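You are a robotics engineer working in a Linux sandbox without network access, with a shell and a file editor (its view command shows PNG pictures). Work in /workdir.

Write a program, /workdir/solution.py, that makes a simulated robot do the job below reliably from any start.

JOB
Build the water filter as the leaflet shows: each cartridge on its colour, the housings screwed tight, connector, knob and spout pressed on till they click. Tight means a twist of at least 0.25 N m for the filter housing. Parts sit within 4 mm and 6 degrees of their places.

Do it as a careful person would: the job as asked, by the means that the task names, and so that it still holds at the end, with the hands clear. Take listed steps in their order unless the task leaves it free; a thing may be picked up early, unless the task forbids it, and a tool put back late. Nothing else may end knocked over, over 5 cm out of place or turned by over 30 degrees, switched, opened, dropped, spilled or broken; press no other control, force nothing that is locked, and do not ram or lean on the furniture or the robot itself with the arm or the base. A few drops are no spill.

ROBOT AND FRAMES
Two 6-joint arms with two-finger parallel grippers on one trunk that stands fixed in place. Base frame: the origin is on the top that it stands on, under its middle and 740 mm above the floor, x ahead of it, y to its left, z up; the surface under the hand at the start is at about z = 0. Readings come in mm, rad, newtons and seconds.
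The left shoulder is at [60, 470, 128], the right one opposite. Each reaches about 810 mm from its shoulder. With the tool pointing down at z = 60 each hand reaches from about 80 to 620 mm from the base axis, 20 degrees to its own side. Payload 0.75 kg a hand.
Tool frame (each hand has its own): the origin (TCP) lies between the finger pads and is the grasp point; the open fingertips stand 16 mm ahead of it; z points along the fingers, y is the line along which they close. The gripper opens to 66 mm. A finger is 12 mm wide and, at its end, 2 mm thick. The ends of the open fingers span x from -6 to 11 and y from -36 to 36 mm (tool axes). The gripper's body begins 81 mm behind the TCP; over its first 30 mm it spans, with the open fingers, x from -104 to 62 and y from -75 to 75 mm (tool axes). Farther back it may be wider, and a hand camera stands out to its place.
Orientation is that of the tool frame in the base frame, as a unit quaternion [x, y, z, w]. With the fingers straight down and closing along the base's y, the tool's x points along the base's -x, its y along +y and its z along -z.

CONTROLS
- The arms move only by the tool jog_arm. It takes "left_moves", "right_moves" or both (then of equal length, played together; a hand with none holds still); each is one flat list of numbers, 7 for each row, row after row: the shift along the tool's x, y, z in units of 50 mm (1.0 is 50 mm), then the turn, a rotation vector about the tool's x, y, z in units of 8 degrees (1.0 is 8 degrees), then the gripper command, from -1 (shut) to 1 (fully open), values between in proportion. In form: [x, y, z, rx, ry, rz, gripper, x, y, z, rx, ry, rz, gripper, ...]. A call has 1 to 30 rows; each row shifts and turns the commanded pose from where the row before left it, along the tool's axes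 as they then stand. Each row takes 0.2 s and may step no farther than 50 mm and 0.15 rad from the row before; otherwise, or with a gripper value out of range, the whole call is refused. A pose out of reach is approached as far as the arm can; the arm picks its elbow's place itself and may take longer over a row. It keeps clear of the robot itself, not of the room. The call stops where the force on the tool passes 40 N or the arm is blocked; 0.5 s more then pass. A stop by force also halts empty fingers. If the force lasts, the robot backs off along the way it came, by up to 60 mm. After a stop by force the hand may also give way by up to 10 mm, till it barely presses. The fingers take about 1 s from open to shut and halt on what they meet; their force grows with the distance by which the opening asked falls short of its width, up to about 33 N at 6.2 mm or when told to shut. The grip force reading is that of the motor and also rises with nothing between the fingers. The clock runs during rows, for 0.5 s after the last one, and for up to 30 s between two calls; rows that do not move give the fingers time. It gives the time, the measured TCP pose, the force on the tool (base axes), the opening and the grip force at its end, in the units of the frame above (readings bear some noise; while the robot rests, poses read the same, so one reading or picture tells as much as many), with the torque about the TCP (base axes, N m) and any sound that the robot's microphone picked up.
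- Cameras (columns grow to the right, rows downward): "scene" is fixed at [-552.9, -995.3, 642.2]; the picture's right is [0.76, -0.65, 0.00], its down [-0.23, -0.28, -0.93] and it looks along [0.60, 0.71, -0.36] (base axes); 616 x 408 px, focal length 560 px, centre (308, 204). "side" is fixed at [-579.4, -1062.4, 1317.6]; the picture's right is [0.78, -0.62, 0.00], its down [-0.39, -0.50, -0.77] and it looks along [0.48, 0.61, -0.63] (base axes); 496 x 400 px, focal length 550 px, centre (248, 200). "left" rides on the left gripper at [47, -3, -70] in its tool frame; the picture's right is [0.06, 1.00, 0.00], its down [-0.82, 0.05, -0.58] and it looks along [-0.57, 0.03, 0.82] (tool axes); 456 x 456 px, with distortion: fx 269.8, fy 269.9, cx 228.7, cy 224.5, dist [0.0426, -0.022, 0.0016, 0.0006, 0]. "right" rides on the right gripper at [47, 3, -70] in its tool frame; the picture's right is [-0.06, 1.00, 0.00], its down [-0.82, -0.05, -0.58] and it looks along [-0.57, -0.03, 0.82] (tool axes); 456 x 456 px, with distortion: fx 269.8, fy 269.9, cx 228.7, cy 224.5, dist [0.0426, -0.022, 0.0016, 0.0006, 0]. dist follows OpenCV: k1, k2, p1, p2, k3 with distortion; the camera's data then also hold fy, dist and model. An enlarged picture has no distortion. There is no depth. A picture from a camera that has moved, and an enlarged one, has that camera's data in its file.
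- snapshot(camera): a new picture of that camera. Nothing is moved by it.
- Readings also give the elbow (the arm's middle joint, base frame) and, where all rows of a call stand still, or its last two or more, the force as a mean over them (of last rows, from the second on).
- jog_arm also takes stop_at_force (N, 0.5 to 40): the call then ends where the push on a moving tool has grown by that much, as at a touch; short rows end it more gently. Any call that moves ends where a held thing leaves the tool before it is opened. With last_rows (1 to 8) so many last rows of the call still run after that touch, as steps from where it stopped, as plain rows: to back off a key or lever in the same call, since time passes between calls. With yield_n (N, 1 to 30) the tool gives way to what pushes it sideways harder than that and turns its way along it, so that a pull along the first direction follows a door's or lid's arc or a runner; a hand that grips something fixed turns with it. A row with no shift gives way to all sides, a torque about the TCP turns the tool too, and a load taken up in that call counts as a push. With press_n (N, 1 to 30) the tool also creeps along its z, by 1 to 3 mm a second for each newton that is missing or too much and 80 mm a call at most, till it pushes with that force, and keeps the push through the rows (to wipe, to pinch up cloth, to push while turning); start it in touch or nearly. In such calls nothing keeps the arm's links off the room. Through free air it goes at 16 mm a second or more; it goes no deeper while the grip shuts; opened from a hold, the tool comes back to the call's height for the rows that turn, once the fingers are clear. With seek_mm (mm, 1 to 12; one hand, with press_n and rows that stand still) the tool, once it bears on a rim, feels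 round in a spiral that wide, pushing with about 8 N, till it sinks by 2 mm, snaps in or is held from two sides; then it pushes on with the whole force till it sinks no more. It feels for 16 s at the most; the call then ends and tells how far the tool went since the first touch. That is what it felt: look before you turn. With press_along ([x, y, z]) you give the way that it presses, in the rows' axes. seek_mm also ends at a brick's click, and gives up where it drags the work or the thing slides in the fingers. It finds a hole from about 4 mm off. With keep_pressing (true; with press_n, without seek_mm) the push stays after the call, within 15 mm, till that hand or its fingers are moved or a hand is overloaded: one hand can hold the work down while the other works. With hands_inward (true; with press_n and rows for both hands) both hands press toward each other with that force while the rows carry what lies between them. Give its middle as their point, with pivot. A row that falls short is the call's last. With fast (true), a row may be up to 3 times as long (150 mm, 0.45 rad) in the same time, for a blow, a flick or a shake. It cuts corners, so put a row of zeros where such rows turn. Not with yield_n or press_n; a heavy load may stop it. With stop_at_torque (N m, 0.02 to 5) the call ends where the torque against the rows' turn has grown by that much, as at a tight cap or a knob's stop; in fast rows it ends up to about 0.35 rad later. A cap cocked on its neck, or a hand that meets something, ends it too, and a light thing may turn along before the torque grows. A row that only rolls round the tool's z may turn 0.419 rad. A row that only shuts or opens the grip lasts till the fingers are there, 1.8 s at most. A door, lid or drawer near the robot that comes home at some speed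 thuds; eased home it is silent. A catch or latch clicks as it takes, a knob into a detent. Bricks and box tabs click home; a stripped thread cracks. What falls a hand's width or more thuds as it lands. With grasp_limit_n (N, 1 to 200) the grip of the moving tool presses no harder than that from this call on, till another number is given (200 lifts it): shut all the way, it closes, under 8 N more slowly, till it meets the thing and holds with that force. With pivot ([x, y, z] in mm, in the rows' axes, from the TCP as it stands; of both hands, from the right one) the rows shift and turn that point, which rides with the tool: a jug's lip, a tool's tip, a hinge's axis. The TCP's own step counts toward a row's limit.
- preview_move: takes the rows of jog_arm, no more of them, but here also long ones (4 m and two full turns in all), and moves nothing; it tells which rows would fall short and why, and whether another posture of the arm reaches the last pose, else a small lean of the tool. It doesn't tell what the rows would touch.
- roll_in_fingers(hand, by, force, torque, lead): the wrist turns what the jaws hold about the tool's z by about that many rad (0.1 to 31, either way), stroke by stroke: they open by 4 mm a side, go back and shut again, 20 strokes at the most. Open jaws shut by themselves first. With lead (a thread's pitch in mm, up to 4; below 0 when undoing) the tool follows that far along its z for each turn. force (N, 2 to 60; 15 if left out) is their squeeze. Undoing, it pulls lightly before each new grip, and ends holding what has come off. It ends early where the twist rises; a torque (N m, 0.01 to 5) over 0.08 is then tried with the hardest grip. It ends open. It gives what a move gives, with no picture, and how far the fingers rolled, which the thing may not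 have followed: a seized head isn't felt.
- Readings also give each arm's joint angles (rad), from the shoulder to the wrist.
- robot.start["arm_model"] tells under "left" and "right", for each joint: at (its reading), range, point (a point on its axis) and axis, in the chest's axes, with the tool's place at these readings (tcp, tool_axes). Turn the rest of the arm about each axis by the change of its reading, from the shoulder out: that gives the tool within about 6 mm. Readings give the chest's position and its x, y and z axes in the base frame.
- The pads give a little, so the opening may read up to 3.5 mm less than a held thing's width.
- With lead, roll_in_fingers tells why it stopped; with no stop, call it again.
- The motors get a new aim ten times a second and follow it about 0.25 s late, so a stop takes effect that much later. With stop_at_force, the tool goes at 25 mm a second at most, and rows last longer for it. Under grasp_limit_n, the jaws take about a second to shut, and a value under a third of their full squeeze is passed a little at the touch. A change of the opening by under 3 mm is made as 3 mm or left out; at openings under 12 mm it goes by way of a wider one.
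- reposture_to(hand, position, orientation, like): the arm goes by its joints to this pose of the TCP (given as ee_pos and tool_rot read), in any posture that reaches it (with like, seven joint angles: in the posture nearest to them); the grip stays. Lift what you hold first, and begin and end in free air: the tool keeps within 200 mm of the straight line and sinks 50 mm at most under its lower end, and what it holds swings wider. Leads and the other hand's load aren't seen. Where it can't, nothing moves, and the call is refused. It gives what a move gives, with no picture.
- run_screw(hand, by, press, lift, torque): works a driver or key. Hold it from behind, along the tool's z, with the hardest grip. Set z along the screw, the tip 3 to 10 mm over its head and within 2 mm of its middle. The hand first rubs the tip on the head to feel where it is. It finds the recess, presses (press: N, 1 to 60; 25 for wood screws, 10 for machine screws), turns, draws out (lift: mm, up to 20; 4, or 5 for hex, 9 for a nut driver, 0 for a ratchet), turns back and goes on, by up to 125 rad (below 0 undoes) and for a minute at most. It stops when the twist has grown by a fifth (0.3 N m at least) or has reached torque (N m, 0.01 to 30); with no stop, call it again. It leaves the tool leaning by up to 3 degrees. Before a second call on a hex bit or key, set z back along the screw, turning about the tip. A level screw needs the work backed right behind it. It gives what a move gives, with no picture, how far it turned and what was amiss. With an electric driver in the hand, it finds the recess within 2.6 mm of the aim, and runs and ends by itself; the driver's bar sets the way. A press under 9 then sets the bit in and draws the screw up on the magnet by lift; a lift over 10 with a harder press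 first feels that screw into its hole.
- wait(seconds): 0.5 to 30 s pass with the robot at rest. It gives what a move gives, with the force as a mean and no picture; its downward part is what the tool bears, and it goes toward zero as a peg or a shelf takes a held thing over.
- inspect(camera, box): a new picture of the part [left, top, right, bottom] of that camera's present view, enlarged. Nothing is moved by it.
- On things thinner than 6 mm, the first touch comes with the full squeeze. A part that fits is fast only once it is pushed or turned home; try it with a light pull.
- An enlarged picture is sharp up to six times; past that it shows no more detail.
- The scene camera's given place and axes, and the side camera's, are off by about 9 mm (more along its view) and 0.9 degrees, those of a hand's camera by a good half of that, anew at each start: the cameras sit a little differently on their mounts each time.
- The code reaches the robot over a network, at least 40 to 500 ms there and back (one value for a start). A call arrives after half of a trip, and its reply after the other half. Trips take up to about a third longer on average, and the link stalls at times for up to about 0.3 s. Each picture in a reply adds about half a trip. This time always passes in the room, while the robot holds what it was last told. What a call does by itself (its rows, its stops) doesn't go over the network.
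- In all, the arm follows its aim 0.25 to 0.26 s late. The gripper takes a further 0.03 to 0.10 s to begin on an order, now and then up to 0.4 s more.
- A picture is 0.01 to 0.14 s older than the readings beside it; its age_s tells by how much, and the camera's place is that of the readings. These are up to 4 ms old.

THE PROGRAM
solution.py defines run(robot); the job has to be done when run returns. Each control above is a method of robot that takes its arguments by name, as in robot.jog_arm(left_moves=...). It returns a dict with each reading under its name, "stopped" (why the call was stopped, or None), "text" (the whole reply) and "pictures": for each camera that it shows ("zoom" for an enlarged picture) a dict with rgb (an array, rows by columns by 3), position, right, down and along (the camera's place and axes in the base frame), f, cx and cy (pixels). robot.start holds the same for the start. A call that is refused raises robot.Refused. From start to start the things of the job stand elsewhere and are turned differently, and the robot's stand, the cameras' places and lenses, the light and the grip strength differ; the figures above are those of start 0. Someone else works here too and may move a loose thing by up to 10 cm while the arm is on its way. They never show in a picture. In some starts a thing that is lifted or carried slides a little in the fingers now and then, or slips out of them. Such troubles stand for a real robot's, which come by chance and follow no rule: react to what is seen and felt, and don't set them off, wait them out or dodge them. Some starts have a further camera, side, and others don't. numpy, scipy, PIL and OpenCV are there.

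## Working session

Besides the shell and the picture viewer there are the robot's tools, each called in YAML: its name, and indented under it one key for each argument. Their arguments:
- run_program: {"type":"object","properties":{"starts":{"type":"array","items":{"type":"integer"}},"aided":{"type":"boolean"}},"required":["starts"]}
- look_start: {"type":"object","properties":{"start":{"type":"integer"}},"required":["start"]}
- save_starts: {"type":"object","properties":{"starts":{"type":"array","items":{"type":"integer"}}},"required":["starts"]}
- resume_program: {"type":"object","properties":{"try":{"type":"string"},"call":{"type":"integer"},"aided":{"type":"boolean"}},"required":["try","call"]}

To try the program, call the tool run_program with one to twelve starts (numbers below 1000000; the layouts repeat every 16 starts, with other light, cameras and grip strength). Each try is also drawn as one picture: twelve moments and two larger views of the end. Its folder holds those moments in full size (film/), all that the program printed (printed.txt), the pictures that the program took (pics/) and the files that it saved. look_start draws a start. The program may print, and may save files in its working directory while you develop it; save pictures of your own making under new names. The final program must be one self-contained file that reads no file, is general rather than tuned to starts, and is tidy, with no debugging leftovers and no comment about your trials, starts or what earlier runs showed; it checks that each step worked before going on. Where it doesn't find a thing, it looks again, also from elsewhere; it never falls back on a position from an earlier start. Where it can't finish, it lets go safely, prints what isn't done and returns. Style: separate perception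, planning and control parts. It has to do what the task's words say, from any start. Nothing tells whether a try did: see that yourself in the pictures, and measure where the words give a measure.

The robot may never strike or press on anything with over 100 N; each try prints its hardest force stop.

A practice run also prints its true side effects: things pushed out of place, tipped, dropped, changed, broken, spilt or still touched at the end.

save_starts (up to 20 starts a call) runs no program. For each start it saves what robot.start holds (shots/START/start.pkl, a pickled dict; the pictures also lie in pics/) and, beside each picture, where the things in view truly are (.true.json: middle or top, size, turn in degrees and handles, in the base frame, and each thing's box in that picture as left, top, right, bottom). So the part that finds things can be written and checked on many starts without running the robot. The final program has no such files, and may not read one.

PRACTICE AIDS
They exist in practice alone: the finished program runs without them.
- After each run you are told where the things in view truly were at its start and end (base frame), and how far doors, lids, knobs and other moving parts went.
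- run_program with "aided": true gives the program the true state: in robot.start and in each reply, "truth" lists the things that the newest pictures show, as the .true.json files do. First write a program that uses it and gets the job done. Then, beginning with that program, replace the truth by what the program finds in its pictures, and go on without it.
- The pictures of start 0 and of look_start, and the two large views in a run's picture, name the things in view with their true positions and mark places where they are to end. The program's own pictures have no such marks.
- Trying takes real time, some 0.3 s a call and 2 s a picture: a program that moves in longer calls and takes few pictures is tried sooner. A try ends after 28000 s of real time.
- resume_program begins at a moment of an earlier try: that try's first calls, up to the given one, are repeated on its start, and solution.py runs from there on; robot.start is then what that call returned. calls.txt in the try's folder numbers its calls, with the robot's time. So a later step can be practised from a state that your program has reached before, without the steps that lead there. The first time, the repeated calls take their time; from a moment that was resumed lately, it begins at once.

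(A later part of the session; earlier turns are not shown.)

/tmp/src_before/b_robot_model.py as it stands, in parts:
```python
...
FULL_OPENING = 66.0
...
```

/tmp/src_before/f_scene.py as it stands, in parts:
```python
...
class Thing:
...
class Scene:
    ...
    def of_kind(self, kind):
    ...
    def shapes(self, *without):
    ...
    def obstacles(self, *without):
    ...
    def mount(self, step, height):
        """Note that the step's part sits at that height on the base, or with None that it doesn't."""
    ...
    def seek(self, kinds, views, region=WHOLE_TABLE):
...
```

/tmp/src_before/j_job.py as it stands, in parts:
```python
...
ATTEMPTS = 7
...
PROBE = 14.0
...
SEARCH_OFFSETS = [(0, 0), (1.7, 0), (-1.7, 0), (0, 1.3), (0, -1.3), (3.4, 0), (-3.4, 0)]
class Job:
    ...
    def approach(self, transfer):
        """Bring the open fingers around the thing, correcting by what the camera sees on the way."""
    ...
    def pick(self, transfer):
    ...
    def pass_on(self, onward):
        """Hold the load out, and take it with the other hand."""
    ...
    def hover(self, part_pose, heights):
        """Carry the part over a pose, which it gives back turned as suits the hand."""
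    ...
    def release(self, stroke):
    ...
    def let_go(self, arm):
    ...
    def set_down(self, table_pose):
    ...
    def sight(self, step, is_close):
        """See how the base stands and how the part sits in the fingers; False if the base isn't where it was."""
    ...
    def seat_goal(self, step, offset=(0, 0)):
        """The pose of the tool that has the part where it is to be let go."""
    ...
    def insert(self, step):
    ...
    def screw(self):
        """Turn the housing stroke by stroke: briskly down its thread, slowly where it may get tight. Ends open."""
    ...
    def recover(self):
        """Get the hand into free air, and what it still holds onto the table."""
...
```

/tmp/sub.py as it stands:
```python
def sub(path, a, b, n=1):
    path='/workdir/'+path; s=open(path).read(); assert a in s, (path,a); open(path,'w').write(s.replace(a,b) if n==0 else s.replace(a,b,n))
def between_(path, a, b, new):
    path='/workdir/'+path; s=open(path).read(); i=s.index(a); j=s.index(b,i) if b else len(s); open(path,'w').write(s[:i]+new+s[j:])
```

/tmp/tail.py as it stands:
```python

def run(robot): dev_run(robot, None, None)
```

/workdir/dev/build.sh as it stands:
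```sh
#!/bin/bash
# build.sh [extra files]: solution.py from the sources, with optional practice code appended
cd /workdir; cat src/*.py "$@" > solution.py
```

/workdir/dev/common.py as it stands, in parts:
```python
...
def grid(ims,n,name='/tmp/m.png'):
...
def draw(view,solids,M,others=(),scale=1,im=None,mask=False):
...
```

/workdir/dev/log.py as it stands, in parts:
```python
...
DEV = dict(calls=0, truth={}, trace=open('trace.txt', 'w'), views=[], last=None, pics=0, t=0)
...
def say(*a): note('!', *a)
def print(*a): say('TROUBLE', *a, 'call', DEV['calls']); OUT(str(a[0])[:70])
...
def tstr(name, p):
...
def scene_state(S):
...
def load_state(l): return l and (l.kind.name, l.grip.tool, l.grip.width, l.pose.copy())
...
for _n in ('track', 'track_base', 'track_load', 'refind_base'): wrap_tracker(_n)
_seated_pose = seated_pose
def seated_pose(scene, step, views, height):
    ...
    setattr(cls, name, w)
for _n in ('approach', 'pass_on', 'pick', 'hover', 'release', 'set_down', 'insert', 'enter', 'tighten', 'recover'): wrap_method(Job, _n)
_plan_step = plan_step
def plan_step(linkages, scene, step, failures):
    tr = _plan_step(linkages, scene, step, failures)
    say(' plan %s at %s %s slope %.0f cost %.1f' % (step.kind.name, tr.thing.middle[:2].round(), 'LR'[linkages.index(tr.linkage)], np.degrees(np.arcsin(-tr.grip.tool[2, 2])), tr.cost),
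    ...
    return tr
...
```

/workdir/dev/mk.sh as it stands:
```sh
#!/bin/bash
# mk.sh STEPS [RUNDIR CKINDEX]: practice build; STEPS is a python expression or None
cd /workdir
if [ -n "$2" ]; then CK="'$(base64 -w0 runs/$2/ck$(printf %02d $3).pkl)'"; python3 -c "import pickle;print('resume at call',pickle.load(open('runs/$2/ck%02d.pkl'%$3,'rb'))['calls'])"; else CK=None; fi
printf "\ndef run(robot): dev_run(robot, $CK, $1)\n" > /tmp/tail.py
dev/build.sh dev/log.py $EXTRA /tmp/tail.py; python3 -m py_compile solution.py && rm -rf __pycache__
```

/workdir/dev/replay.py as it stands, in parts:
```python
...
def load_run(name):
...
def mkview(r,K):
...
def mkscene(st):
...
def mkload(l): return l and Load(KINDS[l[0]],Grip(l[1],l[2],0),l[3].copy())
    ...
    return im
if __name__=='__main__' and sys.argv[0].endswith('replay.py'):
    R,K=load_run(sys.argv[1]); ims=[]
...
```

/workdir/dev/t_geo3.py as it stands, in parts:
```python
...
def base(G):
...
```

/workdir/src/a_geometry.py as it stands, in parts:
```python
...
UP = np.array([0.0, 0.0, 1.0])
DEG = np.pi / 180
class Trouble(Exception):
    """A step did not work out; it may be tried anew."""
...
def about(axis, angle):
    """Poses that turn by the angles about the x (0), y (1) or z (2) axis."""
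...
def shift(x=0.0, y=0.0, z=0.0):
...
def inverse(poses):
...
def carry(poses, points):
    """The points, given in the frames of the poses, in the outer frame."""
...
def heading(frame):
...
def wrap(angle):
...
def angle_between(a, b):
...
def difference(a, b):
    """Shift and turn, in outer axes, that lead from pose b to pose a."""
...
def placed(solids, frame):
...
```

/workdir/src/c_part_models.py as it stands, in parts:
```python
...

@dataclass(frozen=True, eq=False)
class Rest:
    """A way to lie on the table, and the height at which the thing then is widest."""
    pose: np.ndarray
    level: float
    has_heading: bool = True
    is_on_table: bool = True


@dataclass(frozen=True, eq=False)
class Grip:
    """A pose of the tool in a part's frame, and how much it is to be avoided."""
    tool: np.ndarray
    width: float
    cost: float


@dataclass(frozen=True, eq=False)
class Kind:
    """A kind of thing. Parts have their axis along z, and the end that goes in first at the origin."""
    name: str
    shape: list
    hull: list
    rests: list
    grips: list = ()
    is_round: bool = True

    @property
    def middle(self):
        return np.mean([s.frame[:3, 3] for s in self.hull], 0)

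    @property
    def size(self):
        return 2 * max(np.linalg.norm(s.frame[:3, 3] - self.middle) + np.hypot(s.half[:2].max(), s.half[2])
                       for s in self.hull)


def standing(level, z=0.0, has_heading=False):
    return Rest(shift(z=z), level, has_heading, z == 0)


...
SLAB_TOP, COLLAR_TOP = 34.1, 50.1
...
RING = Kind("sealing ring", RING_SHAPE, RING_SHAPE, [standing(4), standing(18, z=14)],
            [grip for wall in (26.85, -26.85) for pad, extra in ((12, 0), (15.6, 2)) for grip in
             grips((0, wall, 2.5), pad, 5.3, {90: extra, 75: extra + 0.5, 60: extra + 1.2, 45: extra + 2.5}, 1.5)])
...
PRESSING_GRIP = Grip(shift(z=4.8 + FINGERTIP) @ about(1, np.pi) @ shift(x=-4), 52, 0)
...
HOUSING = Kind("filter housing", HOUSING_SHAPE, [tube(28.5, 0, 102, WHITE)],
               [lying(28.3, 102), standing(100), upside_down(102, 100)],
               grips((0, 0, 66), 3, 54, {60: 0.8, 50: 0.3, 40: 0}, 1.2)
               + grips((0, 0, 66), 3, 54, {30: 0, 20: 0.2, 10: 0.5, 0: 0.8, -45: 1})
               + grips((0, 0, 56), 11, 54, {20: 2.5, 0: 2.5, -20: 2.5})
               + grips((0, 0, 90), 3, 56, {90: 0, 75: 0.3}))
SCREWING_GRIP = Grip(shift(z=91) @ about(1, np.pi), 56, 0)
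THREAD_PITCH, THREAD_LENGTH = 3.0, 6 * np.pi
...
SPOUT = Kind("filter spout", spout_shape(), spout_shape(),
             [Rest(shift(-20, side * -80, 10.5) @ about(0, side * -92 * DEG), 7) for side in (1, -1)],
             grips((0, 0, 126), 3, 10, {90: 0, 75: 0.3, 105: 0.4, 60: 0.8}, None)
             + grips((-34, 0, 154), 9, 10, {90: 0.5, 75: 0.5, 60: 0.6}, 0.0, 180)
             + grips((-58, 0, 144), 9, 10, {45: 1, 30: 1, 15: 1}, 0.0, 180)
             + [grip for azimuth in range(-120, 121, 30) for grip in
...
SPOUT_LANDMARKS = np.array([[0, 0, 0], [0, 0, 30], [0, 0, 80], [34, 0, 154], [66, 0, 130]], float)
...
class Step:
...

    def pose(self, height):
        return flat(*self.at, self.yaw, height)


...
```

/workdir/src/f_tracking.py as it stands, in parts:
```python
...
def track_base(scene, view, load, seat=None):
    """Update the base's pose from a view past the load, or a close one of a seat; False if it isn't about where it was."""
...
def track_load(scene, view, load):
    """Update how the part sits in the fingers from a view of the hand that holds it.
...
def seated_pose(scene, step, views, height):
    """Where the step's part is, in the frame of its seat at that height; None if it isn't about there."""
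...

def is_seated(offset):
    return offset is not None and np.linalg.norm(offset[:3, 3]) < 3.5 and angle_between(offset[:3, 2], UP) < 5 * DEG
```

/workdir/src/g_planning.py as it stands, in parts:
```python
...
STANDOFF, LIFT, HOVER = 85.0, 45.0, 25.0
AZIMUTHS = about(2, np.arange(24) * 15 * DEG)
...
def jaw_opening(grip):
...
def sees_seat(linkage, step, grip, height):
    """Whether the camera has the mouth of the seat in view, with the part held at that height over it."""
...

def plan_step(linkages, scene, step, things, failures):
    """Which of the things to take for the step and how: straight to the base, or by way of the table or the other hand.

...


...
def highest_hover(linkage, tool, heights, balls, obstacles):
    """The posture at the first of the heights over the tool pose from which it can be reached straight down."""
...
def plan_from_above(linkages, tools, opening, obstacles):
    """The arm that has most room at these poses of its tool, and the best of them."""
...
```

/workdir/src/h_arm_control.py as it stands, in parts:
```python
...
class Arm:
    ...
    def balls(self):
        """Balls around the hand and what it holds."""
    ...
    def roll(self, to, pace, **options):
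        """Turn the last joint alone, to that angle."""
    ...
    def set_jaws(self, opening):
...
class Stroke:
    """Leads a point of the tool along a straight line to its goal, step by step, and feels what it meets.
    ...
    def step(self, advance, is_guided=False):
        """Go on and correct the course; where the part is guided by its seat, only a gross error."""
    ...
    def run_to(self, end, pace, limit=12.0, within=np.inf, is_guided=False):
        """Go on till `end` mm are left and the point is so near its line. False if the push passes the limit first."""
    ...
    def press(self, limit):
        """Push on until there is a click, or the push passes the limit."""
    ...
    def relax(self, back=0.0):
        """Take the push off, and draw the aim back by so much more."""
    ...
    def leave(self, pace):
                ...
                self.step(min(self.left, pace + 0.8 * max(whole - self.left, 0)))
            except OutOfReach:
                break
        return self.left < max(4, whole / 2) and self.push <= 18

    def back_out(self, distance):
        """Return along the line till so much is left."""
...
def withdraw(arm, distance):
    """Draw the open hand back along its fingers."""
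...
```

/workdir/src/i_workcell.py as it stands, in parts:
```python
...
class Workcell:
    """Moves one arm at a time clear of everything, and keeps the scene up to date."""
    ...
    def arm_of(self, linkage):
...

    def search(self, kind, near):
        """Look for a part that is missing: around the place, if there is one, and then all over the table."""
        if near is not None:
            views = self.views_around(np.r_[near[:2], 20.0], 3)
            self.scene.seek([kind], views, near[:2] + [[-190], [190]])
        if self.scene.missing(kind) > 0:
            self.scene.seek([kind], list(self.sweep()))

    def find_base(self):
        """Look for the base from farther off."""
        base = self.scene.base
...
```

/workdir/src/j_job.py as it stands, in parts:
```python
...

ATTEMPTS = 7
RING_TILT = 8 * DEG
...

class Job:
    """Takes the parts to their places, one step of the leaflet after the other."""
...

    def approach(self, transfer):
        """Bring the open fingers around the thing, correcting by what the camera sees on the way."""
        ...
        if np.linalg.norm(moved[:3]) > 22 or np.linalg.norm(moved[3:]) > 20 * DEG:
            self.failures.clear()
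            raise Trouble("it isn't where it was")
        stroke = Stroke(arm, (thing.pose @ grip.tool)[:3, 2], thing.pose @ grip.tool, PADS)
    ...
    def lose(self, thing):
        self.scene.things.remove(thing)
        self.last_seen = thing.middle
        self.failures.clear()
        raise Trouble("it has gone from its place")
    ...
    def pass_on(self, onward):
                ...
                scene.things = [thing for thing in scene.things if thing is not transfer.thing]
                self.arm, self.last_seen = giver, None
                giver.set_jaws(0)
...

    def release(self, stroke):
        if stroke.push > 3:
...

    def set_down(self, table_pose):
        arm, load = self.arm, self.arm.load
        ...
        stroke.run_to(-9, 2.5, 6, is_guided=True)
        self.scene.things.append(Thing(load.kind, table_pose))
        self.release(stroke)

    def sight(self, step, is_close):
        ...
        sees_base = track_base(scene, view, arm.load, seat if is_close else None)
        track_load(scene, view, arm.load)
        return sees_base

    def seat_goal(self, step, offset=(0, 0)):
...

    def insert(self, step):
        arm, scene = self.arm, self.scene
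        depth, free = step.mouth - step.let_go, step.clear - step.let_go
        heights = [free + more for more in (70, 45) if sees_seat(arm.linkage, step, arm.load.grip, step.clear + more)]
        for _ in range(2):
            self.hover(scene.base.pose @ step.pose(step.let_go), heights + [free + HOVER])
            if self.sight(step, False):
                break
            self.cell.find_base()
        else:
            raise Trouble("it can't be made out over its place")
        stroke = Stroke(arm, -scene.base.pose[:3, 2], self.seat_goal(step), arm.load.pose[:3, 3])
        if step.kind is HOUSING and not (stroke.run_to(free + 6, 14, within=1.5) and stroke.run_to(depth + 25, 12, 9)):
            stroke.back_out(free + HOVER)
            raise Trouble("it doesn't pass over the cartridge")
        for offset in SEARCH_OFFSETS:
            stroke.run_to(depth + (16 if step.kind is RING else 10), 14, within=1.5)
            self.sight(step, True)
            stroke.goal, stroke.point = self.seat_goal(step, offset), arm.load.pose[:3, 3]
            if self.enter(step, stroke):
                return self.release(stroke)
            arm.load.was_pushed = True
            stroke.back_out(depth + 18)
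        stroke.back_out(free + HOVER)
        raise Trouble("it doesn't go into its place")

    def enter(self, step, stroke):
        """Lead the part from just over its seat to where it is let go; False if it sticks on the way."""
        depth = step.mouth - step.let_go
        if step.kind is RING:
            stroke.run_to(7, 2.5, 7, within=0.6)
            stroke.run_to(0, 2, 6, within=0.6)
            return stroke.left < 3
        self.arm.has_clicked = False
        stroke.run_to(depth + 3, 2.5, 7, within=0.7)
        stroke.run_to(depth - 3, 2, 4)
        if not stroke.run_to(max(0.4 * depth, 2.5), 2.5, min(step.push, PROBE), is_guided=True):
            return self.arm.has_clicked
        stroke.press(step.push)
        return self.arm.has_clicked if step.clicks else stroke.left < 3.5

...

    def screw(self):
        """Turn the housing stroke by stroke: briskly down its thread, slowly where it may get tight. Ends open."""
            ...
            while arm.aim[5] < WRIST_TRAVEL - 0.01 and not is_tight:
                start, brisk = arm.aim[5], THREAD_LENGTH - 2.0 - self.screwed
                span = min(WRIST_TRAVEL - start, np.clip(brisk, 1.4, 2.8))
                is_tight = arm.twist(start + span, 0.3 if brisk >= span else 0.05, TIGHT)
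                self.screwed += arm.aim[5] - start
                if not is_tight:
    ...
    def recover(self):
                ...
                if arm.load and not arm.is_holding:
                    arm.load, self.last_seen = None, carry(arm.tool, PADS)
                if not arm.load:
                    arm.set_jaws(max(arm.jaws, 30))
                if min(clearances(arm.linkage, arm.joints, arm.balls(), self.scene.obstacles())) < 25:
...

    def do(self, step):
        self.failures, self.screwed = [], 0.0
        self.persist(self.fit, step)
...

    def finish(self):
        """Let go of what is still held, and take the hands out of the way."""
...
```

```bash
cd /workdir; cat > /tmp/e.py <<'EOF'
exec(open('/tmp/sub.py').read())
sub('src/h_arm_control.py','''            except OutOfReach:
                break
        return self.left < max(4, whole / 2) and self.push <= 18
''','''            except OutOfReach:
                return self.left < whole / 2
        return self.left < 4
''')
between_('src/f_tracking.py','def is_seated(',None,'''def is_seated(offset):
    if offset is None:
        return False
    return np.hypot(*offset[:2, 3]) < 3.5 and -6 < offset[2, 3] < 3.2 and angle_between(offset[:3, 2], UP) < 5 * DEG


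def hangs_on_collar(offset):
    return offset is not None and np.hypot(*offset[:2, 3]) < 8 and angle_between(offset[:3, 2], UP) > 4 * DEG
''')
J='src/j_job.py'
sub(J,'ATTEMPTS = 7','ATTEMPTS = 10')
between_(J,'class Job:','    def approach(','''@dataclass
class Progress:
    """How far the present step has got, and what has gone wrong in it."""
    failures: list = field(default_factory=list)
    last_seen: np.ndarray = None
    is_placed: bool = False
    misplaced: Thing = None
    presses: int = 0
    screwed: float = 0.0


class Job:
    """Takes the parts to their places, one step of the leaflet after the other."""

    def __init__(self, robot):
        self.cell = Workcell(robot)
        self.scene = self.cell.scene
        self.arm = self.cell.arms[0]
        self.progress = Progress()

    def do(self, step):
        self.progress = Progress()
        self.persist(self.fit, step)
        if step.kind is HOUSING:
            self.persist(self.tighten, step)

    def persist(self, action, step):
        """Repeat the action, setting things right after each trouble, till it says that it is done."""
        for _ in range(ATTEMPTS):
            try:
                if action(step):
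                    return
            except Trouble as trouble:
                print(f"{step.kind.name}: {trouble}")
                self.recover()
        raise Trouble(f"the {step.kind.name} didn't get into its place")

    def fit(self, step):
        if not self.progress.is_placed:
            self.bring(step)
        return self.progress.is_placed and (step.clicks or self.check(step))

    def bring(self, step):
        """Take a part for the step to the base, or else to a place from which that can be done."""
        progress, scene = self.progress, self.scene
        if not scene.of_kind(step.kind) or progress.last_seen is not None:
            progress.misplaced = self.cell.search(step.kind, progress.last_seen)
            progress.last_seen = None
        things = [progress.misplaced] if progress.misplaced in scene.things else scene.of_kind(step.kind)
        if not things:
            raise Trouble("there is none to be seen")
        transfer = plan_step(self.cell.linkages, scene, step, things, progress.failures)
        progress.failures.append(transfer)
        self.pick(transfer)
        if transfer.table_pose is not None:
            self.set_down(transfer.table_pose)
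            progress.failures.pop()
            return
        for onward in transfer.passes:
            self.pass_on(onward)
        self.insert(step)

''')
sub(J,'''            self.failures.clear()
            raise Trouble("it isn't where it was")''','''            self.progress.failures.clear()
            raise Trouble("it isn't where it was")''')
sub(J,'''        self.last_seen = thing.middle
        self.failures.clear()''','''        self.progress.last_seen = thing.middle
        self.progress.failures.clear()''')
sub(J,'self.arm, self.last_seen = giver, None','self.arm, self.progress.last_seen = giver, None')
between_(J,'    def release(','    def set_down(','''    def let_go(self, arm, stroke=None):
        """Take the push off, open the fingers and draw them back."""
        grip, arm.load = arm.load.grip, None
        if stroke and stroke.push > 3:
            stroke.relax(2)
        arm.set_jaws(jaw_opening(grip))
        withdraw(arm, STANDOFF)

''')
sub(J,'''        self.scene.things.append(Thing(load.kind, table_pose))
        self.release(stroke)''','''        self.scene.things.append(Thing(load.kind, table_pose))
        self.let_go(arm, stroke)''')
sub(J,'''        track_load(scene, view, arm.load)
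        return sees_base
''','''        # The hand that holds the spout sees little of its foot and its arch.
        if not (step.kind is SPOUT and (sees_base or is_close) and self.witness(step)):
            track_load(scene, view, arm.load)
        return sees_base

    def witness(self, step):
        """See with the other hand how the spout stands over its seat; False if that can't be seen."""
        arm, scene = self.arm, self.scene
        seat = carry(scene.base.pose @ step.pose(step.mouth), [0, 0, -10])
        views = self.cell.witness_views(arm, np.vstack([seat, carry(arm.tool @ arm.load.pose, SPOUT_LANDMARKS)]))
        return bool(views) and witness_load(scene, views, arm.tool, arm.load, seat)
''')
between_(J,'    def insert(','    def screw(','''    def insert(self, step):
        arm, scene = self.arm, self.scene
        depth, free = step.mouth - step.let_go, step.clear - step.let_go
        heights = [free + more for more in (70, 45) if sees_seat(arm.linkage, step, arm.load.grip, step.clear + more)]
        for has_looked_about in (False, True):
            self.hover(scene.base.pose @ step.pose(step.let_go), heights + [free + HOVER])
            if self.sight(step, False) or has_looked_about:
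                break
            self.cell.find_base()
        stroke = Stroke(arm, -scene.base.pose[:3, 2], self.seat_goal(step), arm.load.pose[:3, 3])
        if step.kind is HOUSING and not (stroke.run_to(free + 6, 14, within=1.5) and stroke.run_to(depth + 25, 12, 9)):
            stroke.back_out(free + HOVER)
            raise Trouble("it doesn't pass over the cartridge")
        for offset in SEARCH_OFFSETS:
            stroke.run_to(depth + (16 if step.kind is RING else 10), 14, within=1.5)
            self.sight(step, True)
            stroke.goal, stroke.point = self.seat_goal(step, offset), arm.load.pose[:3, 3]
            if self.enter(step, stroke):
                self.progress.is_placed = True
                scene.mount(step, step.rest)
                return self.let_go(arm, stroke)
            arm.load.was_pushed = True
            stroke.back_out(max(depth + 18, stroke.left + 10))
        stroke.back_out(free + HOVER)
        raise Trouble("it doesn't go into its place")

    def enter(self, step, stroke):
        """Lead the part from just over its seat to where it is let go; False if it sticks on the way."""
        arm, depth = self.arm, step.mouth - step.let_go
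        if step.kind is RING:
            stroke.run_to(7, 2.5, 7, within=0.6)
            stroke.run_to(0, 2, 6, within=0.6)
            return stroke.left < 3
        arm.has_clicked = False
        try:
            stroke.run_to(depth + 3, 2.5, 7, within=0.7)
            stroke.run_to(depth - 3, 2, 4)
            if stroke.run_to(max(0.4 * depth, 2.5), 2.5, min(step.push, PROBE), is_guided=True):
                stroke.press(step.push)
        except Trouble:
            if not arm.has_clicked:
                raise
        # A housing has much play on its collar, and how high it is in the fingers is hard to see.
        return arm.has_clicked if step.clicks else stroke.left < (20 if step.kind is HOUSING else 3.5)

    def look_at_seat(self, step, height):
        """Where the part is, in the frame of its seat at that height; None if it isn't to be seen about there."""
        scene, kind = self.scene, step.kind
        middle, size = carry(scene.base.pose @ step.pose(height), kind.middle), 1.3 * kind.size + 70
        for look in range(3):
            scene.mount(step, height)
            views = self.cell.views_around(middle, look, size)[-1:] if look else [self.arm.view(middle, size)]
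            for view in views:
                track_base(scene, view, None, None if look else middle)
            scene.mount(step, None)
            offset = seated_pose(scene, step, views, height)
            if is_seated(offset) or (look and offset is not None):
                break
        return offset

    def check(self, step):
        """Look whether the part sits in its place. If not, help it in, or note where it is to be taken anew."""
        progress, scene = self.progress, self.scene
        offset = self.look_at_seat(step, step.rest)
        seat = scene.base.pose @ step.pose(step.rest)
        if is_seated(offset):
            progress.misplaced = None
        elif step.kind is RING and hangs_on_collar(offset) and progress.presses < 3:
            progress.presses += 1
            self.press_ring(step, offset)
            return False
        elif offset is not None:
            progress.misplaced = Thing(step.kind, seat @ offset)
            scene.things.append(progress.misplaced)
        else:
            progress.misplaced = self.cell.search(step.kind, seat[:3, 3])
            if not progress.misplaced:
                print(f"The {step.kind.name} can't be made out in its place, but it is nowhere else.")
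        progress.is_placed = progress.misplaced is None
        scene.mount(step, step.rest if progress.is_placed else None)
        return progress.is_placed

    def come_from_above(self, tools, opening):
        """Hover with open fingers over the best of these poses on the base. Gives that pose, and the stroke to it."""
        scene = self.scene
        linkage, tool = plan_from_above(self.cell.linkages, scene.base.pose @ tools, opening, scene.obstacles())
        arm = self.arm = self.cell.arm_of(linkage)
        place = inverse(scene.base.pose) @ tool
        arm.jaws = opening
        self.cell.go(arm, highest_hover(linkage, tool, [70, 45], arm.balls(), scene.obstacles()))
        if not track_base(scene, arm.view(), None):
            self.cell.find_base()
            raise Trouble("the base isn't where it was")
        return place, Stroke(arm, -scene.base.pose[:3, 2], scene.base.pose @ place, np.zeros(3))

    def press_ring(self, step, offset):
        """Wipe a ring that hangs askew down its collar, with a fingertip on its high side."""
        scene = self.scene
        high_side = step.pose(step.home) @ about(2, np.arctan2(-offset[1, 2], -offset[0, 2]))
        place, stroke = self.come_from_above(high_side @ about(2, np.array([90, -90]) * DEG) @ PRESSING_GRIP.tool,
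                                             PRESSING_GRIP.width)
        stroke.run_to(32, 12, within=1.5)
        mouth = carry(scene.base.pose, (*step.at, COLLAR_TOP))
        track_base(scene, self.arm.view(mouth, 150), None, mouth)
        stroke.goal = scene.base.pose @ shift(*-2 * high_side[:3, 0]) @ place
        stroke.run_to(24, 3, 6, within=0.6)
        stroke.run_to(1, 2, 5)
        stroke.goal = scene.base.pose @ shift(*high_side[:3, 0]) @ place
        for _ in range(3):
            stroke.step(0)
        stroke.run_to(0, 2, 9)
        stroke.back_out(STANDOFF)

    def tighten(self, step):
        """Take the housing from above and screw it down till it is tight."""
        _, stroke = self.come_from_above(step.pose(step.rest) @ AZIMUTHS @ SCREWING_GRIP.tool, FULL_OPENING)
        if not (stroke.run_to(33, 12, within=1.5) and stroke.run_to(0, 8, 8, within=0.8)):
            raise Trouble("the fingers don't get around it")
        is_tight = self.screw()
        self.arm.roll(0.0, 0.4)
        withdraw(self.arm, 60)
        if is_tight and self.progress.screwed < THREAD_LENGTH - 2.5:
            is_tight = is_seated(self.look_at_seat(step, step.home))
        self.scene.mount(step, step.home if is_tight else step.rest)
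        return is_tight

''')
sub(J,'THREAD_LENGTH - 2.0 - self.screwed','THREAD_LENGTH - 2.0 - self.progress.screwed')
sub(J,'self.screwed += arm.aim[5]','self.progress.screwed += arm.aim[5]')
sub(J,'arm.load, self.last_seen = None, carry','arm.load, self.progress.last_seen = None, carry')
sub(J,'arm.set_jaws(max(arm.jaws, 30))','arm.set_jaws(arm.jaws or min(arm.opening + 20, FULL_OPENING))')
between_(J,'''    def do(self, step):
        self.failures,''','    def finish','')
sub('src/c_part_models.py','''    def pose(self, height):''','''    @property
    def rest(self):
        """The height at which the part comes to rest when it is let go."""
        return self.let_go if self.kind is HOUSING else self.home

    def pose(self, height):''')
between_('src/i_workcell.py','    def search(','    def find_base','''    def search(self, kind, near):
        """Look for a missing part around the place, if there is one, and then all over the table. Gives it, if found."""
        scene, known = self.scene, list(self.scene.things)
        if near is not None:
            scene.seek([kind], self.views_around(np.r_[near[:2], 20.0], 3), near[:2] + [[-190], [190]])
        if scene.things == known:
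            scene.seek([kind], list(self.sweep()))
        return next((thing for thing in scene.things if thing not in known), None)

''')
# dev logging
L='dev/log.py'
sub(L,"'release', 'set_down'","'let_go', 'press_ring', 'set_down'")
sub(L,'''def plan_step(linkages, scene, step, failures):
    tr = _plan_step(linkages, scene, step, failures)''','''def plan_step(linkages, scene, step, things, failures):
    tr = _plan_step(linkages, scene, step, things, failures)''')
sub(L,'''_seated_pose = seated_pose''','''_witness_load = witness_load
def witness_load(scene, views, tool, load, seat):
    DEV['fits'] = []; before = tool @ load.pose
    DEV['views'][views[0].number]['witness'] = ([v.number for v in views], scene_state(scene), tool, load_state(load), seat)
    r = _witness_load(scene, views, tool, load, seat); p = tool @ load.pose; d = difference(p, before); mid = carry(p, load.kind.middle)
    say('  witness %s %s base %s best %.2f/%d d%s r%s yaw %.1f base yaw %.1f tilt %.1f %s' % ([v.number for v in views], r, ' '.join('%.2f/%d' % (f.score, f.count) for f in DEV['fits'][:len(views)]),
        max(f.score for f in DEV['fits'][-5:]), DEV['fits'][-5].count, d[:3], d[3:] / DEG, wrap(heading(p) + np.pi / 2) / DEG, heading(scene.base.pose) / DEG, angle_between(p[:3, 2], UP) / DEG, tstr(load.kind.name, mid)))
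    return r
_seated_pose = seated_pose''')
EOF
python3 /tmp/e.py; grep -n "self.last_seen\|self.failures\|self.screwed\|self.release\|self.robot" src/j_job.py; dev/mk.sh None; for s in 36 38 39 41; do grep -a -B40 -m1 "seated.*False" runs/039_start$s/trace.txt | grep -a "STEP\|adv" | tail -1 | cut -c1-80; grep -a -B400 -m1 "seated.*False" runs/039_start$s/trace.txt | grep -a STEP | tail -1; done; sed -n 118,124p runs/039_start36/calls.txt | cut -c1-120
```

```text
      121 adv10.4 left0.7 off1.6 tw0.1 push0(4) lag20.7 lat3 w23.0
! STEP 0 call 69 t 164 real 391
      225 adv39.2 left0.1 off2.1 tw0.2 push0(2) lag7.8 lat6 w23.0
! STEP 2 call 174 t 293 real 555
      131 adv10.5 left1.7 off1.1 tw0.7 push1(5) lag18.4 lat1 w23.0
! STEP 0 call 71 t 152 real 329
      125 adv21.6 left0.4 off0.9 tw0.2 push0(4) lag17.9 lat1 w23.6
! STEP 0 call 71 t 152 real 374
118 230.8 s jog_arm
119 231.7 s jog_arm
120 232.7 s jog_arm
121 233.7 s jog_arm
122 233.9 s inspect
123 235.9 s jog_arm
124 236.2 s inspect
```

```bash
cd /workdir; cat > dev/x_ring.py <<'EOF'
_restore = restore
def restore(job, st):
    _restore(job, st); c = job.cell
    job.arm = c.arms[0]; c.parked = {c.arms[1]}
    for a in c.arms: a.aim, a.aim_is_known, a.jaws = a.joints, False, a.opening
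    _do = job.do
    def do(step):
        job.progress = Progress(is_placed=True); job.persist(job.fit, step)
    job.do = do
EOF
EXTRA=dev/x_ring.py dev/mk.sh "[0]" 039_start36 0
```

```text
resume at call 69
```

resume_program:
  try: "039_start36"
  call: 121
  aided: true

```text
start 36: the program ran to its end; ended at 290 s after 45 calls; force stops 0; side effects: none; picture: runs/044_start36/film.png
truly, at the start (base frame, mm): filter base middle [229.0, 16.0, 29.0], turned -92.0 degrees; sealing ring middle [139.0, 297.0, 17.0], turned -90.0 degrees; sediment cartridge middle [286.0, 429.0, 48.0], turned -148.0 degrees; sealing ring middle [229.0, 296.0, 17.0], turned -90.0 degrees; carbon cartridge middle [373.0, 195.0, 48.0], turned 48.0 degrees; sealing ring middle [319.0, 295.0, 17.0], turned -90.0 degrees; mineral cartridge middle [347.0, 105.0, 48.0], turned 16.0 degrees; filter housing middle [227.0, -268.0, 28.0], turned -24.0 degrees; filter housing middle [243.0, -390.0, 28.0], turned 167.0 degrees; filter housing middle [79.0, -208.0, 28.0], turned 142.0 degrees; hose connector middle [325.0, -49.0, 10.0], turned -135.0 degrees; flow knob middle [324.0, -129.0, 11.0], turned -109.0 degrees; filter spout middle [421.0, -422.0, 85.0], turned -45.0 degrees; spout holder middle [403.0, -385.0, 13.0], turned -105.0 degrees; ribbed board middle [229.0, 296.0, 7.0], turned -90.0 degrees; filter leaflet middle [559.0, -51.0, 133.0], turned -92.0 degrees
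truly, at the end (base frame, mm): filter base middle [229.0, 16.0, 29.0], turned -92.0 degrees; sealing ring middle [230.0, 37.0, 37.0], turned -64.0 degrees; sediment cartridge middle [286.0, 429.0, 48.0], turned -148.0 degrees; sealing ring middle [228.0, 297.0, 17.0], turned -91.0 degrees; carbon cartridge middle [373.0, 195.0, 48.0], turned 48.0 degrees; sealing ring middle [318.0, 296.0, 17.0], turned -91.0 degrees; mineral cartridge middle [347.0, 105.0, 48.0], turned 16.0 degrees; filter housing middle [227.0, -268.0, 28.0], turned -24.0 degrees; filter housing middle [243.0, -390.0, 28.0], turned 167.0 degrees; filter housing middle [79.0, -208.0, 28.0], turned 142.0 degrees; hose connector middle [325.0, -49.0, 10.0], turned -135.0 degrees; flow knob middle [324.0, -129.0, 11.0], turned -109.0 degrees; filter spout middle [421.0, -422.0, 85.0], turned -45.0 degrees; blue cross handle middle [215.0, -655.0, 14.0], turned -30.0 degrees; valve shroud middle [320.0, -645.0, 14.0], turned -90.0 degrees; red cross handle middle [215.0, -555.0, 14.0], turned -70.0 degrees
DONE calls 113 real 164
```

```bash
cd /workdir; cut -c1-200 runs/044_start36/trace.txt; EXTRA=dev/x_ring.py dev/mk.sh "[2]" 039_start38 2
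```

```text
! STEP 0 call 72 t 235 real 130
   track_base #0 True 0.62/0.78/147 d[ 0.   0.3 -0. ] r[-0.  -0.1  0. ] at [229.4  17.7  29. ] TRUE [229.  16.  29.] y-92 t0 z[0.0, 58.0]
!   seated #0 False 0.56 vs 0.66 [ 0.5 -0.3  8.4] [18.2 14.4 -0.8] TRUE [229.  36.  46.] y-63 t19 z[32.0, 60.0]
   track_base #1 True 0.66/0.77/139 0.64/0.77/147 d[0.1 0.1 0. ] r[ 0.1  0.  -0. ] at [229.5  17.8  29. ] TRUE [229.  16.  29.] y-92 t0 z[0.0, 58.0]
!   seated #1 False 0.83 vs 0.82 [1.2 0.2 6.2] [13.7 12.  -0. ] TRUE [229.  36.  46.] y-63 t19 z[32.0, 60.0]
  > press_ring 76
   track_base #2 True 0.83/0.69/128 0.84/0.69/128 d[-0.3 -1.   0.1] r[-0.1  0.1 -0. ] at [229.3  16.8  29.1] TRUE [229.  16.  29.] y-92 t0 z[0.0, 58.0]
      81 adv12.0 left53.5 off1.7 tw0.1 push-12(2) lag-4.5 lat1 w52.0
      82 adv11.8 left40.9 off0.1 tw0.2 push-12(2) lag-5.2 lat2 w52.0
      83 adv4.9 left37.7 off0.5 tw0.0 push-0(1) lag-3.5 lat2 w52.0
      84 adv3.1 left32.8 off0.4 tw0.1 push0(2) lag-5.3 lat1 w52.0
      85 adv1.5 left31.8 off0.4 tw0.1 push1(3) lag-4.8 lat2 w52.0
   track_base #3 True 0.74/0.69/114 d[-0.1  0.3  0.1] r[-0.1  0.2  0.1] at [229.3  17.1  29.2] TRUE [229.  16.  29.] y-92 t0 z[0.0, 58.0]
      87 adv3.0 left26.8 off1.3 tw0.1 push-0(2) lag-6.7 lat4 w52.0
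      88 adv1.6 left25.3 off1.1 tw0.2 push0(2) lag-6.7 lat4 w52.0
      89 adv1.5 left22.0 off1.0 tw0.3 push0(2) lag-8.4 lat4 w52.0
      90 adv0.0 left21.7 off1.2 tw0.3 push-1(1) lag-8.7 lat4 w52.0
      91 adv0.0 left21.5 off0.3 tw0.3 push-4(-2) lag-8.9 lat10 w52.0
      92 adv2.0 left20.4 off0.4 tw0.3 push-4(-2) lag-8.1 lat10 w52.0
      93 adv2.0 left19.8 off0.6 tw0.1 push1(3) lag-6.6 lat3 w52.0
      94 adv2.0 left19.1 off1.2 tw0.2 push-1(1) lag-5.3 lat2 w52.0
      95 adv2.0 left17.3 off0.7 tw0.1 push2(4) lag-5.2 lat5 w52.0
      96 adv2.0 left14.0 off0.5 tw0.2 push1(4) lag-6.4 lat8 w52.2
      97 adv2.0 left11.2 off1.2 tw0.3 push-0(2) lag-7.2 lat5 w52.0
      98 adv2.0 left11.0 off0.8 tw0.2 push-1(1) lag-5.4 lat1 w52.0
      99 adv2.0 left8.6 off0.7 tw0.3 push-1(1) lag-5.8 lat5 w52.0
      100 adv2.0 left7.6 off0.4 tw0.1 push0(3) lag-4.8 lat3 w52.0
      101 adv2.0 left6.8 off1.6 tw0.4 push0(2) lag-3.6 lat1 w52.0
      102 adv2.0 left4.4 off0.8 tw0.2 push0(3) lag-4.0 lat2 w52.0
      103 adv1.9 left0.5 off0.6 tw0.2 push0(2) lag-6.0 lat4 w52.2
      104 adv0.0 left-0.5 off2.7 tw0.2 push-1(1) lag-7.1 lat11 w52.0
      105 adv0.0 left-0.6 off2.4 tw0.2 push-1(1) lag-7.2 lat11 w52.0
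      106 adv0.0 left-0.5 off1.7 tw0.3 push-1(1) lag-7.1 lat12 w52.2
      107 adv7.0 left83.4 off0.4 tw0.4 push-14(0) lag12.0 lat1 w52.0
      108 adv8.7 left80.2 off1.5 tw0.7 push-11(3) lag17.5 lat5 w52.0
      109 adv11.2 left73.0 off1.2 tw1.0 push-12(2) lag21.4 lat2 w52.0
      110 adv17.0 left58.7 off1.1 tw0.7 push-10(4) lag24.2 lat1 w52.0
      111 adv28.4 left30.4 off0.6 tw0.2 push-0(3) lag24.3 lat1 w52.0
      112 adv30.4 left-8.1 off1.6 tw0.9 push-0(3) lag16.2 lat1 w52.0
   track_base #4 True 0.70/0.84/142 d[0.3 0.2 0. ] r[ 0.   0.  -0.1] at [229.6  17.4  29.2] TRUE [229.  16.  29.] y-92 t0 z[0.0, 58.0]
!   seated #4 True 0.75 vs 0.60 [-1.2  0.1 -2.8] [ 1.6 -0.2  0. ] TRUE [230.  37.  37.] y-64 t0 z[34.0, 39.0]
! END call 113 t 283 real 164
resume at call 174
```

resume_program:
  try: "039_start38"
  call: 225
  aided: true

```text
start 38: the program ran to its end; ended at 398 s after 45 calls; force stops 0; side effects: none; picture: runs/045_start38/film.png
truly, at the start (base frame, mm): filter base middle [312.0, 49.0, 29.0], turned -94.0 degrees; sealing ring middle [270.0, 300.0, 17.0], turned -91.0 degrees; sediment cartridge middle [180.0, 370.0, 48.0], turned -119.0 degrees; sealing ring middle [360.0, 299.0, 17.0], turned -91.0 degrees; carbon cartridge middle [307.0, 398.0, 48.0], turned -52.0 degrees; sealing ring middle [450.0, 298.0, 17.0], turned -91.0 degrees; mineral cartridge middle [374.0, 434.0, 48.0], turned 59.0 degrees; filter housing middle [106.0, -252.0, 28.0], turned -17.0 degrees; filter housing middle [141.0, -47.0, 28.0], turned -105.0 degrees; filter housing middle [428.0, -298.0, 28.0], turned 29.0 degrees; hose connector middle [353.0, -232.0, 10.0], turned 2.0 degrees; flow knob middle [431.0, 37.0, 11.0], turned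 101.0 degrees; filter spout middle [319.0, -308.0, 85.0], turned -35.0 degrees; spout holder middle [295.0, -274.0, 13.0], turned -95.0 degrees; ribbed board middle [360.0, 299.0, 7.0], turned -91.0 degrees; filter leaflet middle [606.0, 91.0, 133.0], turned -89.0 degrees
truly, at the end (base frame, mm): filter base middle [312.0, 48.0, 29.0], turned -94.0 degrees; sealing ring middle [318.0, 152.0, 37.0], turned 89.0 degrees; sediment cartridge middle [180.0, 370.0, 48.0], turned -119.0 degrees; sealing ring middle [313.0, 67.0, 37.0], turned -64.0 degrees; carbon cartridge middle [307.0, 398.0, 48.0], turned -52.0 degrees; sealing ring middle [307.0, -18.0, 37.0], turned -110.0 degrees; mineral cartridge middle [374.0, 434.0, 48.0], turned 59.0 degrees; filter housing middle [106.0, -252.0, 28.0], turned -17.0 degrees; filter housing middle [141.0, -47.0, 28.0], turned -105.0 degrees; filter housing middle [428.0, -298.0, 28.0], turned 29.0 degrees; hose connector middle [353.0, -232.0, 10.0], turned 2.0 degrees; flow knob middle [431.0, 37.0, 11.0], turned 101.0 degrees; filter spout middle [319.0, -308.0, 85.0], turned -35.0 degrees; blue cross handle middle [265.0, -605.0, 14.0], turned -30.0 degrees; valve shroud middle [370.0, -595.0, 14.0], turned -90.0 degrees; red cross handle middle [265.0, -505.0, 14.0], turned -70.0 degrees
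DONE calls 218 real 234
```

```bash
cd /workdir; grep -a -v "adv[0-9][0-9]\|track_base" runs/045_start38/trace.txt | cut -c1-150 | tail -32; dev/mk.sh "[11]" 039_start34 11
```

```text
! STEP 2 call 177 t 345 real 201
!   seated #0 False 0.86 vs 0.86 [ 0.7 -0.1  5.7] [-1.8 -8.1 -0. ] TRUE [308. -16.  44.] y-109 t14 z[35.0, 54.0]
!   seated #1 False 0.79 vs 0.49 [-1.2  0.6  4.4] [ -3.6 -12.5   0. ] TRUE [308. -16.  44.] y-109 t14 z[35.0, 54.0]
  > press_ring 183
      188 adv5.9 left37.2 off0.2 tw0.3 push1(4) lag-3.4 lat1 w51.8
      189 adv2.8 left34.5 off0.2 tw0.2 push0(3) lag-3.3 lat1 w51.8
      190 adv1.5 left32.1 off0.5 tw0.2 push-1(2) lag-4.2 lat3 w51.8
      192 adv3.0 left28.8 off2.4 tw0.3 push-1(1) lag-4.5 lat3 w51.8
      193 adv2.7 left22.1 off2.1 tw0.7 push-2(0) lag-8.5 lat10 w51.8
      194 adv0.0 left22.6 off1.3 tw0.4 push-1(1) lag-8.1 lat2 w51.8
      195 adv0.0 left22.5 off1.8 tw0.5 push-0(2) lag-8.2 lat3 w51.8
      196 adv0.0 left19.6 off0.4 tw0.4 push1(3) lag-11.1 lat6 w51.8
      197 adv2.0 left19.5 off0.8 tw0.4 push0(2) lag-9.2 lat5 w51.8
      198 adv2.0 left16.7 off0.6 tw0.4 push-0(1) lag-9.9 lat6 w51.8
      199 adv2.0 left16.6 off0.3 tw0.4 push-0(1) lag-8.1 lat1 w51.8
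      200 adv2.0 left16.5 off0.8 tw0.5 push-0(1) lag-6.2 lat1 w51.8
      201 adv2.0 left14.4 off0.6 tw0.6 push1(2) lag-6.3 lat3 w51.8
      202 adv2.0 left13.5 off0.8 tw0.5 push-1(0) lag-5.2 lat3 w51.8
      203 adv2.0 left9.9 off2.2 tw0.5 push-2(-1) lag-6.7 lat9 w51.8
      204 adv2.0 left8.1 off1.8 tw0.7 push-2(-1) lag-6.6 lat9 w51.8
      205 adv2.0 left6.0 off0.4 tw0.5 push0(1) lag-6.6 lat8 w51.8
      206 adv2.0 left6.0 off1.0 tw0.1 push2(3) lag-4.6 lat5 w52.5
      207 adv2.0 left3.9 off1.2 tw0.1 push5(5) lag-4.7 lat1 w52.5
      208 adv1.6 left2.7 off1.3 tw0.2 push5(6) lag-4.3 lat2 w52.5
      209 adv0.0 left-0.1 off3.1 tw0.4 push6(7) lag-7.1 lat11 w51.8
      210 adv0.0 left-0.1 off2.1 tw0.8 push5(6) lag-7.1 lat15 w51.2
      211 adv0.0 left-0.1 off1.6 tw0.6 push3(4) lag-7.1 lat14 w51.2
      212 adv7.0 left84.8 off2.8 tw0.6 push-8(6) lag13.9 lat5 w53.4
      213 adv7.2 left81.2 off3.1 tw1.0 push-8(6) lag17.5 lat2 w53.1
!   seated #4 True 0.72 vs 0.68 [ 0.6  0.2 -2.2] [-0.4 -0.5  0. ] TRUE [307. -18.  37.] y-110 t0 z[34.0, 39.0]
! END call 218 t 392 real 234
resume at call 908
```

```bash
cd /workdir; cat > /tmp/e.py <<'EOF'
exec(open('/tmp/sub.py').read())
sub('src/j_job.py','''        stroke.goal = scene.base.pose @ shift(*high_side[:3, 0]) @ place
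        for _ in range(3):
            stroke.step(0)
        stroke.run_to(0, 2, 9)
''','''        if stroke.left > 3:
            stroke.goal = scene.base.pose @ shift(*high_side[:3, 0]) @ place
            for _ in range(3):
                stroke.step(0)
            stroke.run_to(1, 2, 9)
''')
EOF
python3 /tmp/e.py; dev/mk.sh "[11]" 039_start34 11
```

```text
resume at call 908
```

resume_program:
  try: "039_start34"
  call: 908
  aided: true

```text
start 34: the program ran to its end; ended at 1418 s after 82 calls; force stops 0; side effects: none; picture: runs/046_start34/film.png
truly, at the start (base frame, mm): filter base middle [305.0, 135.0, 29.0], turned -91.0 degrees; sealing ring middle [254.0, 406.0, 17.0], turned -91.0 degrees; sediment cartridge middle [433.0, 301.0, 48.0], turned 149.0 degrees; sealing ring middle [344.0, 404.0, 17.0], turned -91.0 degrees; carbon cartridge middle [136.0, 337.0, 48.0], turned -63.0 degrees; sealing ring middle [434.0, 403.0, 17.0], turned -91.0 degrees; mineral cartridge middle [295.0, 511.0, 48.0], turned 149.0 degrees; filter housing middle [90.0, -292.0, 28.0], turned -5.0 degrees; filter housing middle [252.0, -118.0, 28.0], turned 179.0 degrees; filter housing middle [441.0, 132.0, 28.0], turned 58.0 degrees; hose connector middle [456.0, -20.0, 10.0], turned 131.0 degrees; flow knob middle [114.0, -72.0, 11.0], turned -108.0 degrees; filter spout middle [356.0, -307.0, 85.0], turned -37.0 degrees; valve shroud middle [370.0, -495.0, 14.0], turned -90.0 degrees; valve shroud middle [370.0, -400.0, 14.0], turned -90.0 degrees; blue cross handle middle [265.0, -505.0, 14.0], turned -30.0 degrees
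truly, at the end (base frame, mm): filter base middle [304.0, 136.0, 29.0], turned -90.0 degrees; sealing ring middle [304.0, 155.0, 37.0], turned 134.0 degrees; sediment cartridge middle [305.0, 241.0, 82.0], turned 157.0 degrees; sealing ring middle [306.0, 241.0, 37.0], turned -112.0 degrees; carbon cartridge middle [304.0, 156.0, 82.0], turned -168.0 degrees; sealing ring middle [303.0, 72.0, 37.0], turned 111.0 degrees; mineral cartridge middle [304.0, 72.0, 82.0], turned -32.0 degrees; filter housing middle [304.0, 71.0, 90.0], turned -176.0 degrees; filter housing middle [305.0, 241.0, 90.0], turned 38.0 degrees; filter housing middle [304.0, 156.0, 90.0], turned 174.0 degrees; hose connector middle [305.0, 303.0, 61.0], turned 73.0 degrees; flow knob middle [279.0, 1.0, 51.0], turned -91.0 degrees; filter spout middle [292.0, -25.0, 116.0], turned -91.0 degrees; blue cross handle middle [265.0, -505.0, 14.0], turned -30.0 degrees; valve shroud middle [370.0, -495.0, 14.0], turned -90.0 degrees; red cross handle middle [265.0, -405.0, 14.0], turned -70.0 degrees
DONE calls 988 real 1308
```

```bash
cd /workdir; grep -a -v "adv[0-9][0-9]" runs/046_start34/trace.txt | cut -c1-220 | grep -a -A100 "> insert" | head -70; cat > dev/t23.py <<'EOF'
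exec(open('replay.py').read())
# t23.py RUN: replays the witness fits and draws them
R,K=load_run(sys.argv[1]); ims=[]
for r in R:
    if 'witness' not in r: continue
    ns,st,tool,l,seat=r['witness']; S=mkscene(st); l=mkload(l); V=[mkview(R[n],K) for n in ns]
    ok=witness_load(S,V,tool,l,seat); P=tool@l.pose; T=[x for x in r['truth'] if x['name']==l.kind.name]
    print(ns,ok,'yaw %.1f tilt %.1f'%(wrap(heading(P)+np.pi/2)/DEG,angle_between(P[:3,2],UP)/DEG),[(t['yaw'],t['tilt']) for t in T])
    for n,v in zip(ns,V):
        im=v.rgb.copy(); im[~v.clear]=im[~v.clear]//2+np.uint8([0,0,50])
        draw(v,l.kind.shape,P,S.shapes(),im=im); draw(v,S.base.kind.shape,S.base.pose,S.shapes(S.base)+placed(l.kind.shape,P),im=im)
        im=cv2.resize(im,(456,456)); cv2.putText(im,'#%d'%n,(4,18),0,.6,(255,255,0),2); ims.append(im)
ims=ims[int(os.environ.get('A',0)):][:6]
grid(ims,2 if len(ims)<=4 else 3)
EOF
cd dev; python3 t23.py 046
```

```text
  > insert 934
  > hover 934
   track_base #2 True 0.87/0.57/108 0.87/0.57/108 d[1.1 0.2 0. ] r[-0.  -0.5  0.1] at [312.3 129.3  29.7] TRUE [304. 136.  29.] y-90 t0 z[0.0, 58.0]
!   witness [3, 4] True base 0.93/94 0.65/163 best 0.88/158 d[ 2.7 -0.7  4.5] r[-0.3 -1.6 -4.8] yaw -96.4 base yaw -91.3 tilt 1.5 TRUE [295. -20. 196.] y-97 t1 z[115.0, 276.0]
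      945 adv9.0 left34.5 off0.4 tw0.3 push0(3) lag-19.7 lat13 w8.7
      946 adv4.1 left31.2 off0.9 tw0.3 push0(3) lag-18.9 lat12 w8.7
      947 adv2.3 left27.8 off0.3 tw0.4 push-0(2) lag-19.9 lat12 w8.7
      948 adv1.5 left26.9 off0.2 tw0.4 push-1(1) lag-19.3 lat12 w8.7
   track_base #5 True 0.97/0.68/47 d[-0.  -0.  -0.1] r[-0.1  0.  -0. ] at [312.2 129.3  29.5] TRUE [304. 136.  29.] y-90 t0 z[0.0, 58.0]
!   witness [6, 7] True base 0.92/110 0.67/99 best 0.85/176 d[0.2 0.5 1.1] r[ 0.3  0.1 -1. ] yaw -92.0 base yaw -91.3 tilt 0.3 TRUE [292. -25. 143.] y-92 t1 z[63.0, 223.0]
  > enter 954
      955 adv2.5 left27.1 off0.5 tw0.8 push-1(2) lag-17.8 lat10 w8.7
      956 adv2.5 left25.8 off1.8 tw0.5 push-1(2) lag-16.6 lat9 w8.7
      957 adv2.5 left25.3 off0.7 tw0.4 push-3(-1) lag-14.6 lat4 w8.7
      958 adv2.5 left21.3 off0.9 tw0.2 push-2(1) lag-16.0 lat8 w8.7
      959 adv1.5 left21.0 off0.4 tw0.2 push-0(2) lag-14.9 lat8 w8.7
      960 adv1.5 left20.6 off0.5 tw0.3 push-1(1) lag-13.8 lat7 w8.7
      961 adv2.0 left19.7 off0.8 tw0.4 push-1(1) lag-12.7 lat6 w8.7
      962 adv2.0 left17.2 off0.5 tw0.4 push-1(2) lag-13.2 lat7 w8.7
      963 adv1.8 left14.9 off0.5 tw0.4 push-0(2) lag-13.7 lat6 w8.7
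      964 adv1.5 left13.7 off0.4 tw0.4 push-1(1) lag-13.4 lat7 w8.7
      965 adv2.5 left11.5 off0.3 tw0.5 push1(2) lag-13.1 lat6 w8.7
      966 adv2.5 left9.5 off0.4 tw0.6 push0(2) lag-12.6 lat7 w8.7
      967 adv1.5 left7.6 off0.4 tw0.6 push0(2) lag-13.0 lat6 w8.7
      968 adv1.5 left7.5 off0.1 tw0.7 push1(3) lag-11.6 lat6 w8.7
      969 adv2.0 left4.6 off0.5 tw0.5 push-0(2) lag-12.5 lat6 w8.7
      970 adv2.0 left3.8 off0.4 tw0.6 push-0(1) lag-11.3 lat4 w8.7
      971 adv2.0 left2.9 off1.3 tw0.9 push6(8) lag-10.2 lat8 w8.7
      972 adv2.0 left2.9 off1.8 tw1.1 push8(9) lag-8.3 lat7 w8.7
      973 adv2.0 left2.9 off1.9 tw1.3 push7(9) lag-6.2 lat7 w8.7
      974 adv2.0 left2.8 off2.2 tw1.5 push9(11) lag-4.3 lat6 w8.7
      975 adv2.0 left2.7 off2.7 tw1.8 push9(11) lag-2.4 lat6 w8.7
      976 adv2.0 left2.6 off3.0 tw1.9 push12(14) lag-0.5 lat5 w8.7
      977 adv2.0 left2.8 off3.1 tw2.2 push12(14) lag1.7 lat7 w8.7
      978 adv2.0 left2.7 off3.0 tw1.5 push6(8) lag3.6 lat5 w8.7
      979 adv2.0 left2.6 off3.0 tw1.4 push10(12) lag5.5 lat1 w8.7
      980 adv2.0 left2.5 off3.6 tw1.5 push14(16) lag7.3 lat3 w8.7
!   HEARD snap call 981
      981 adv2.0 left1.6 off3.8 tw1.6 push16(18) lag8.4 lat3 w8.7
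!   enter True left 1.6 push 16 call 981
  > let_go 981
      984 adv8.0 left80.4 off1.1 tw0.2 push-12(2) lag15.2 lat4 w27.7
! END call 988 t 1410 real 1308
[3, 4] True yaw -96.4 tilt 1.5 [(-97.0, 1)]
[6, 7] True yaw -92.0 tilt 0.3 [(-92.0, 0)]
```

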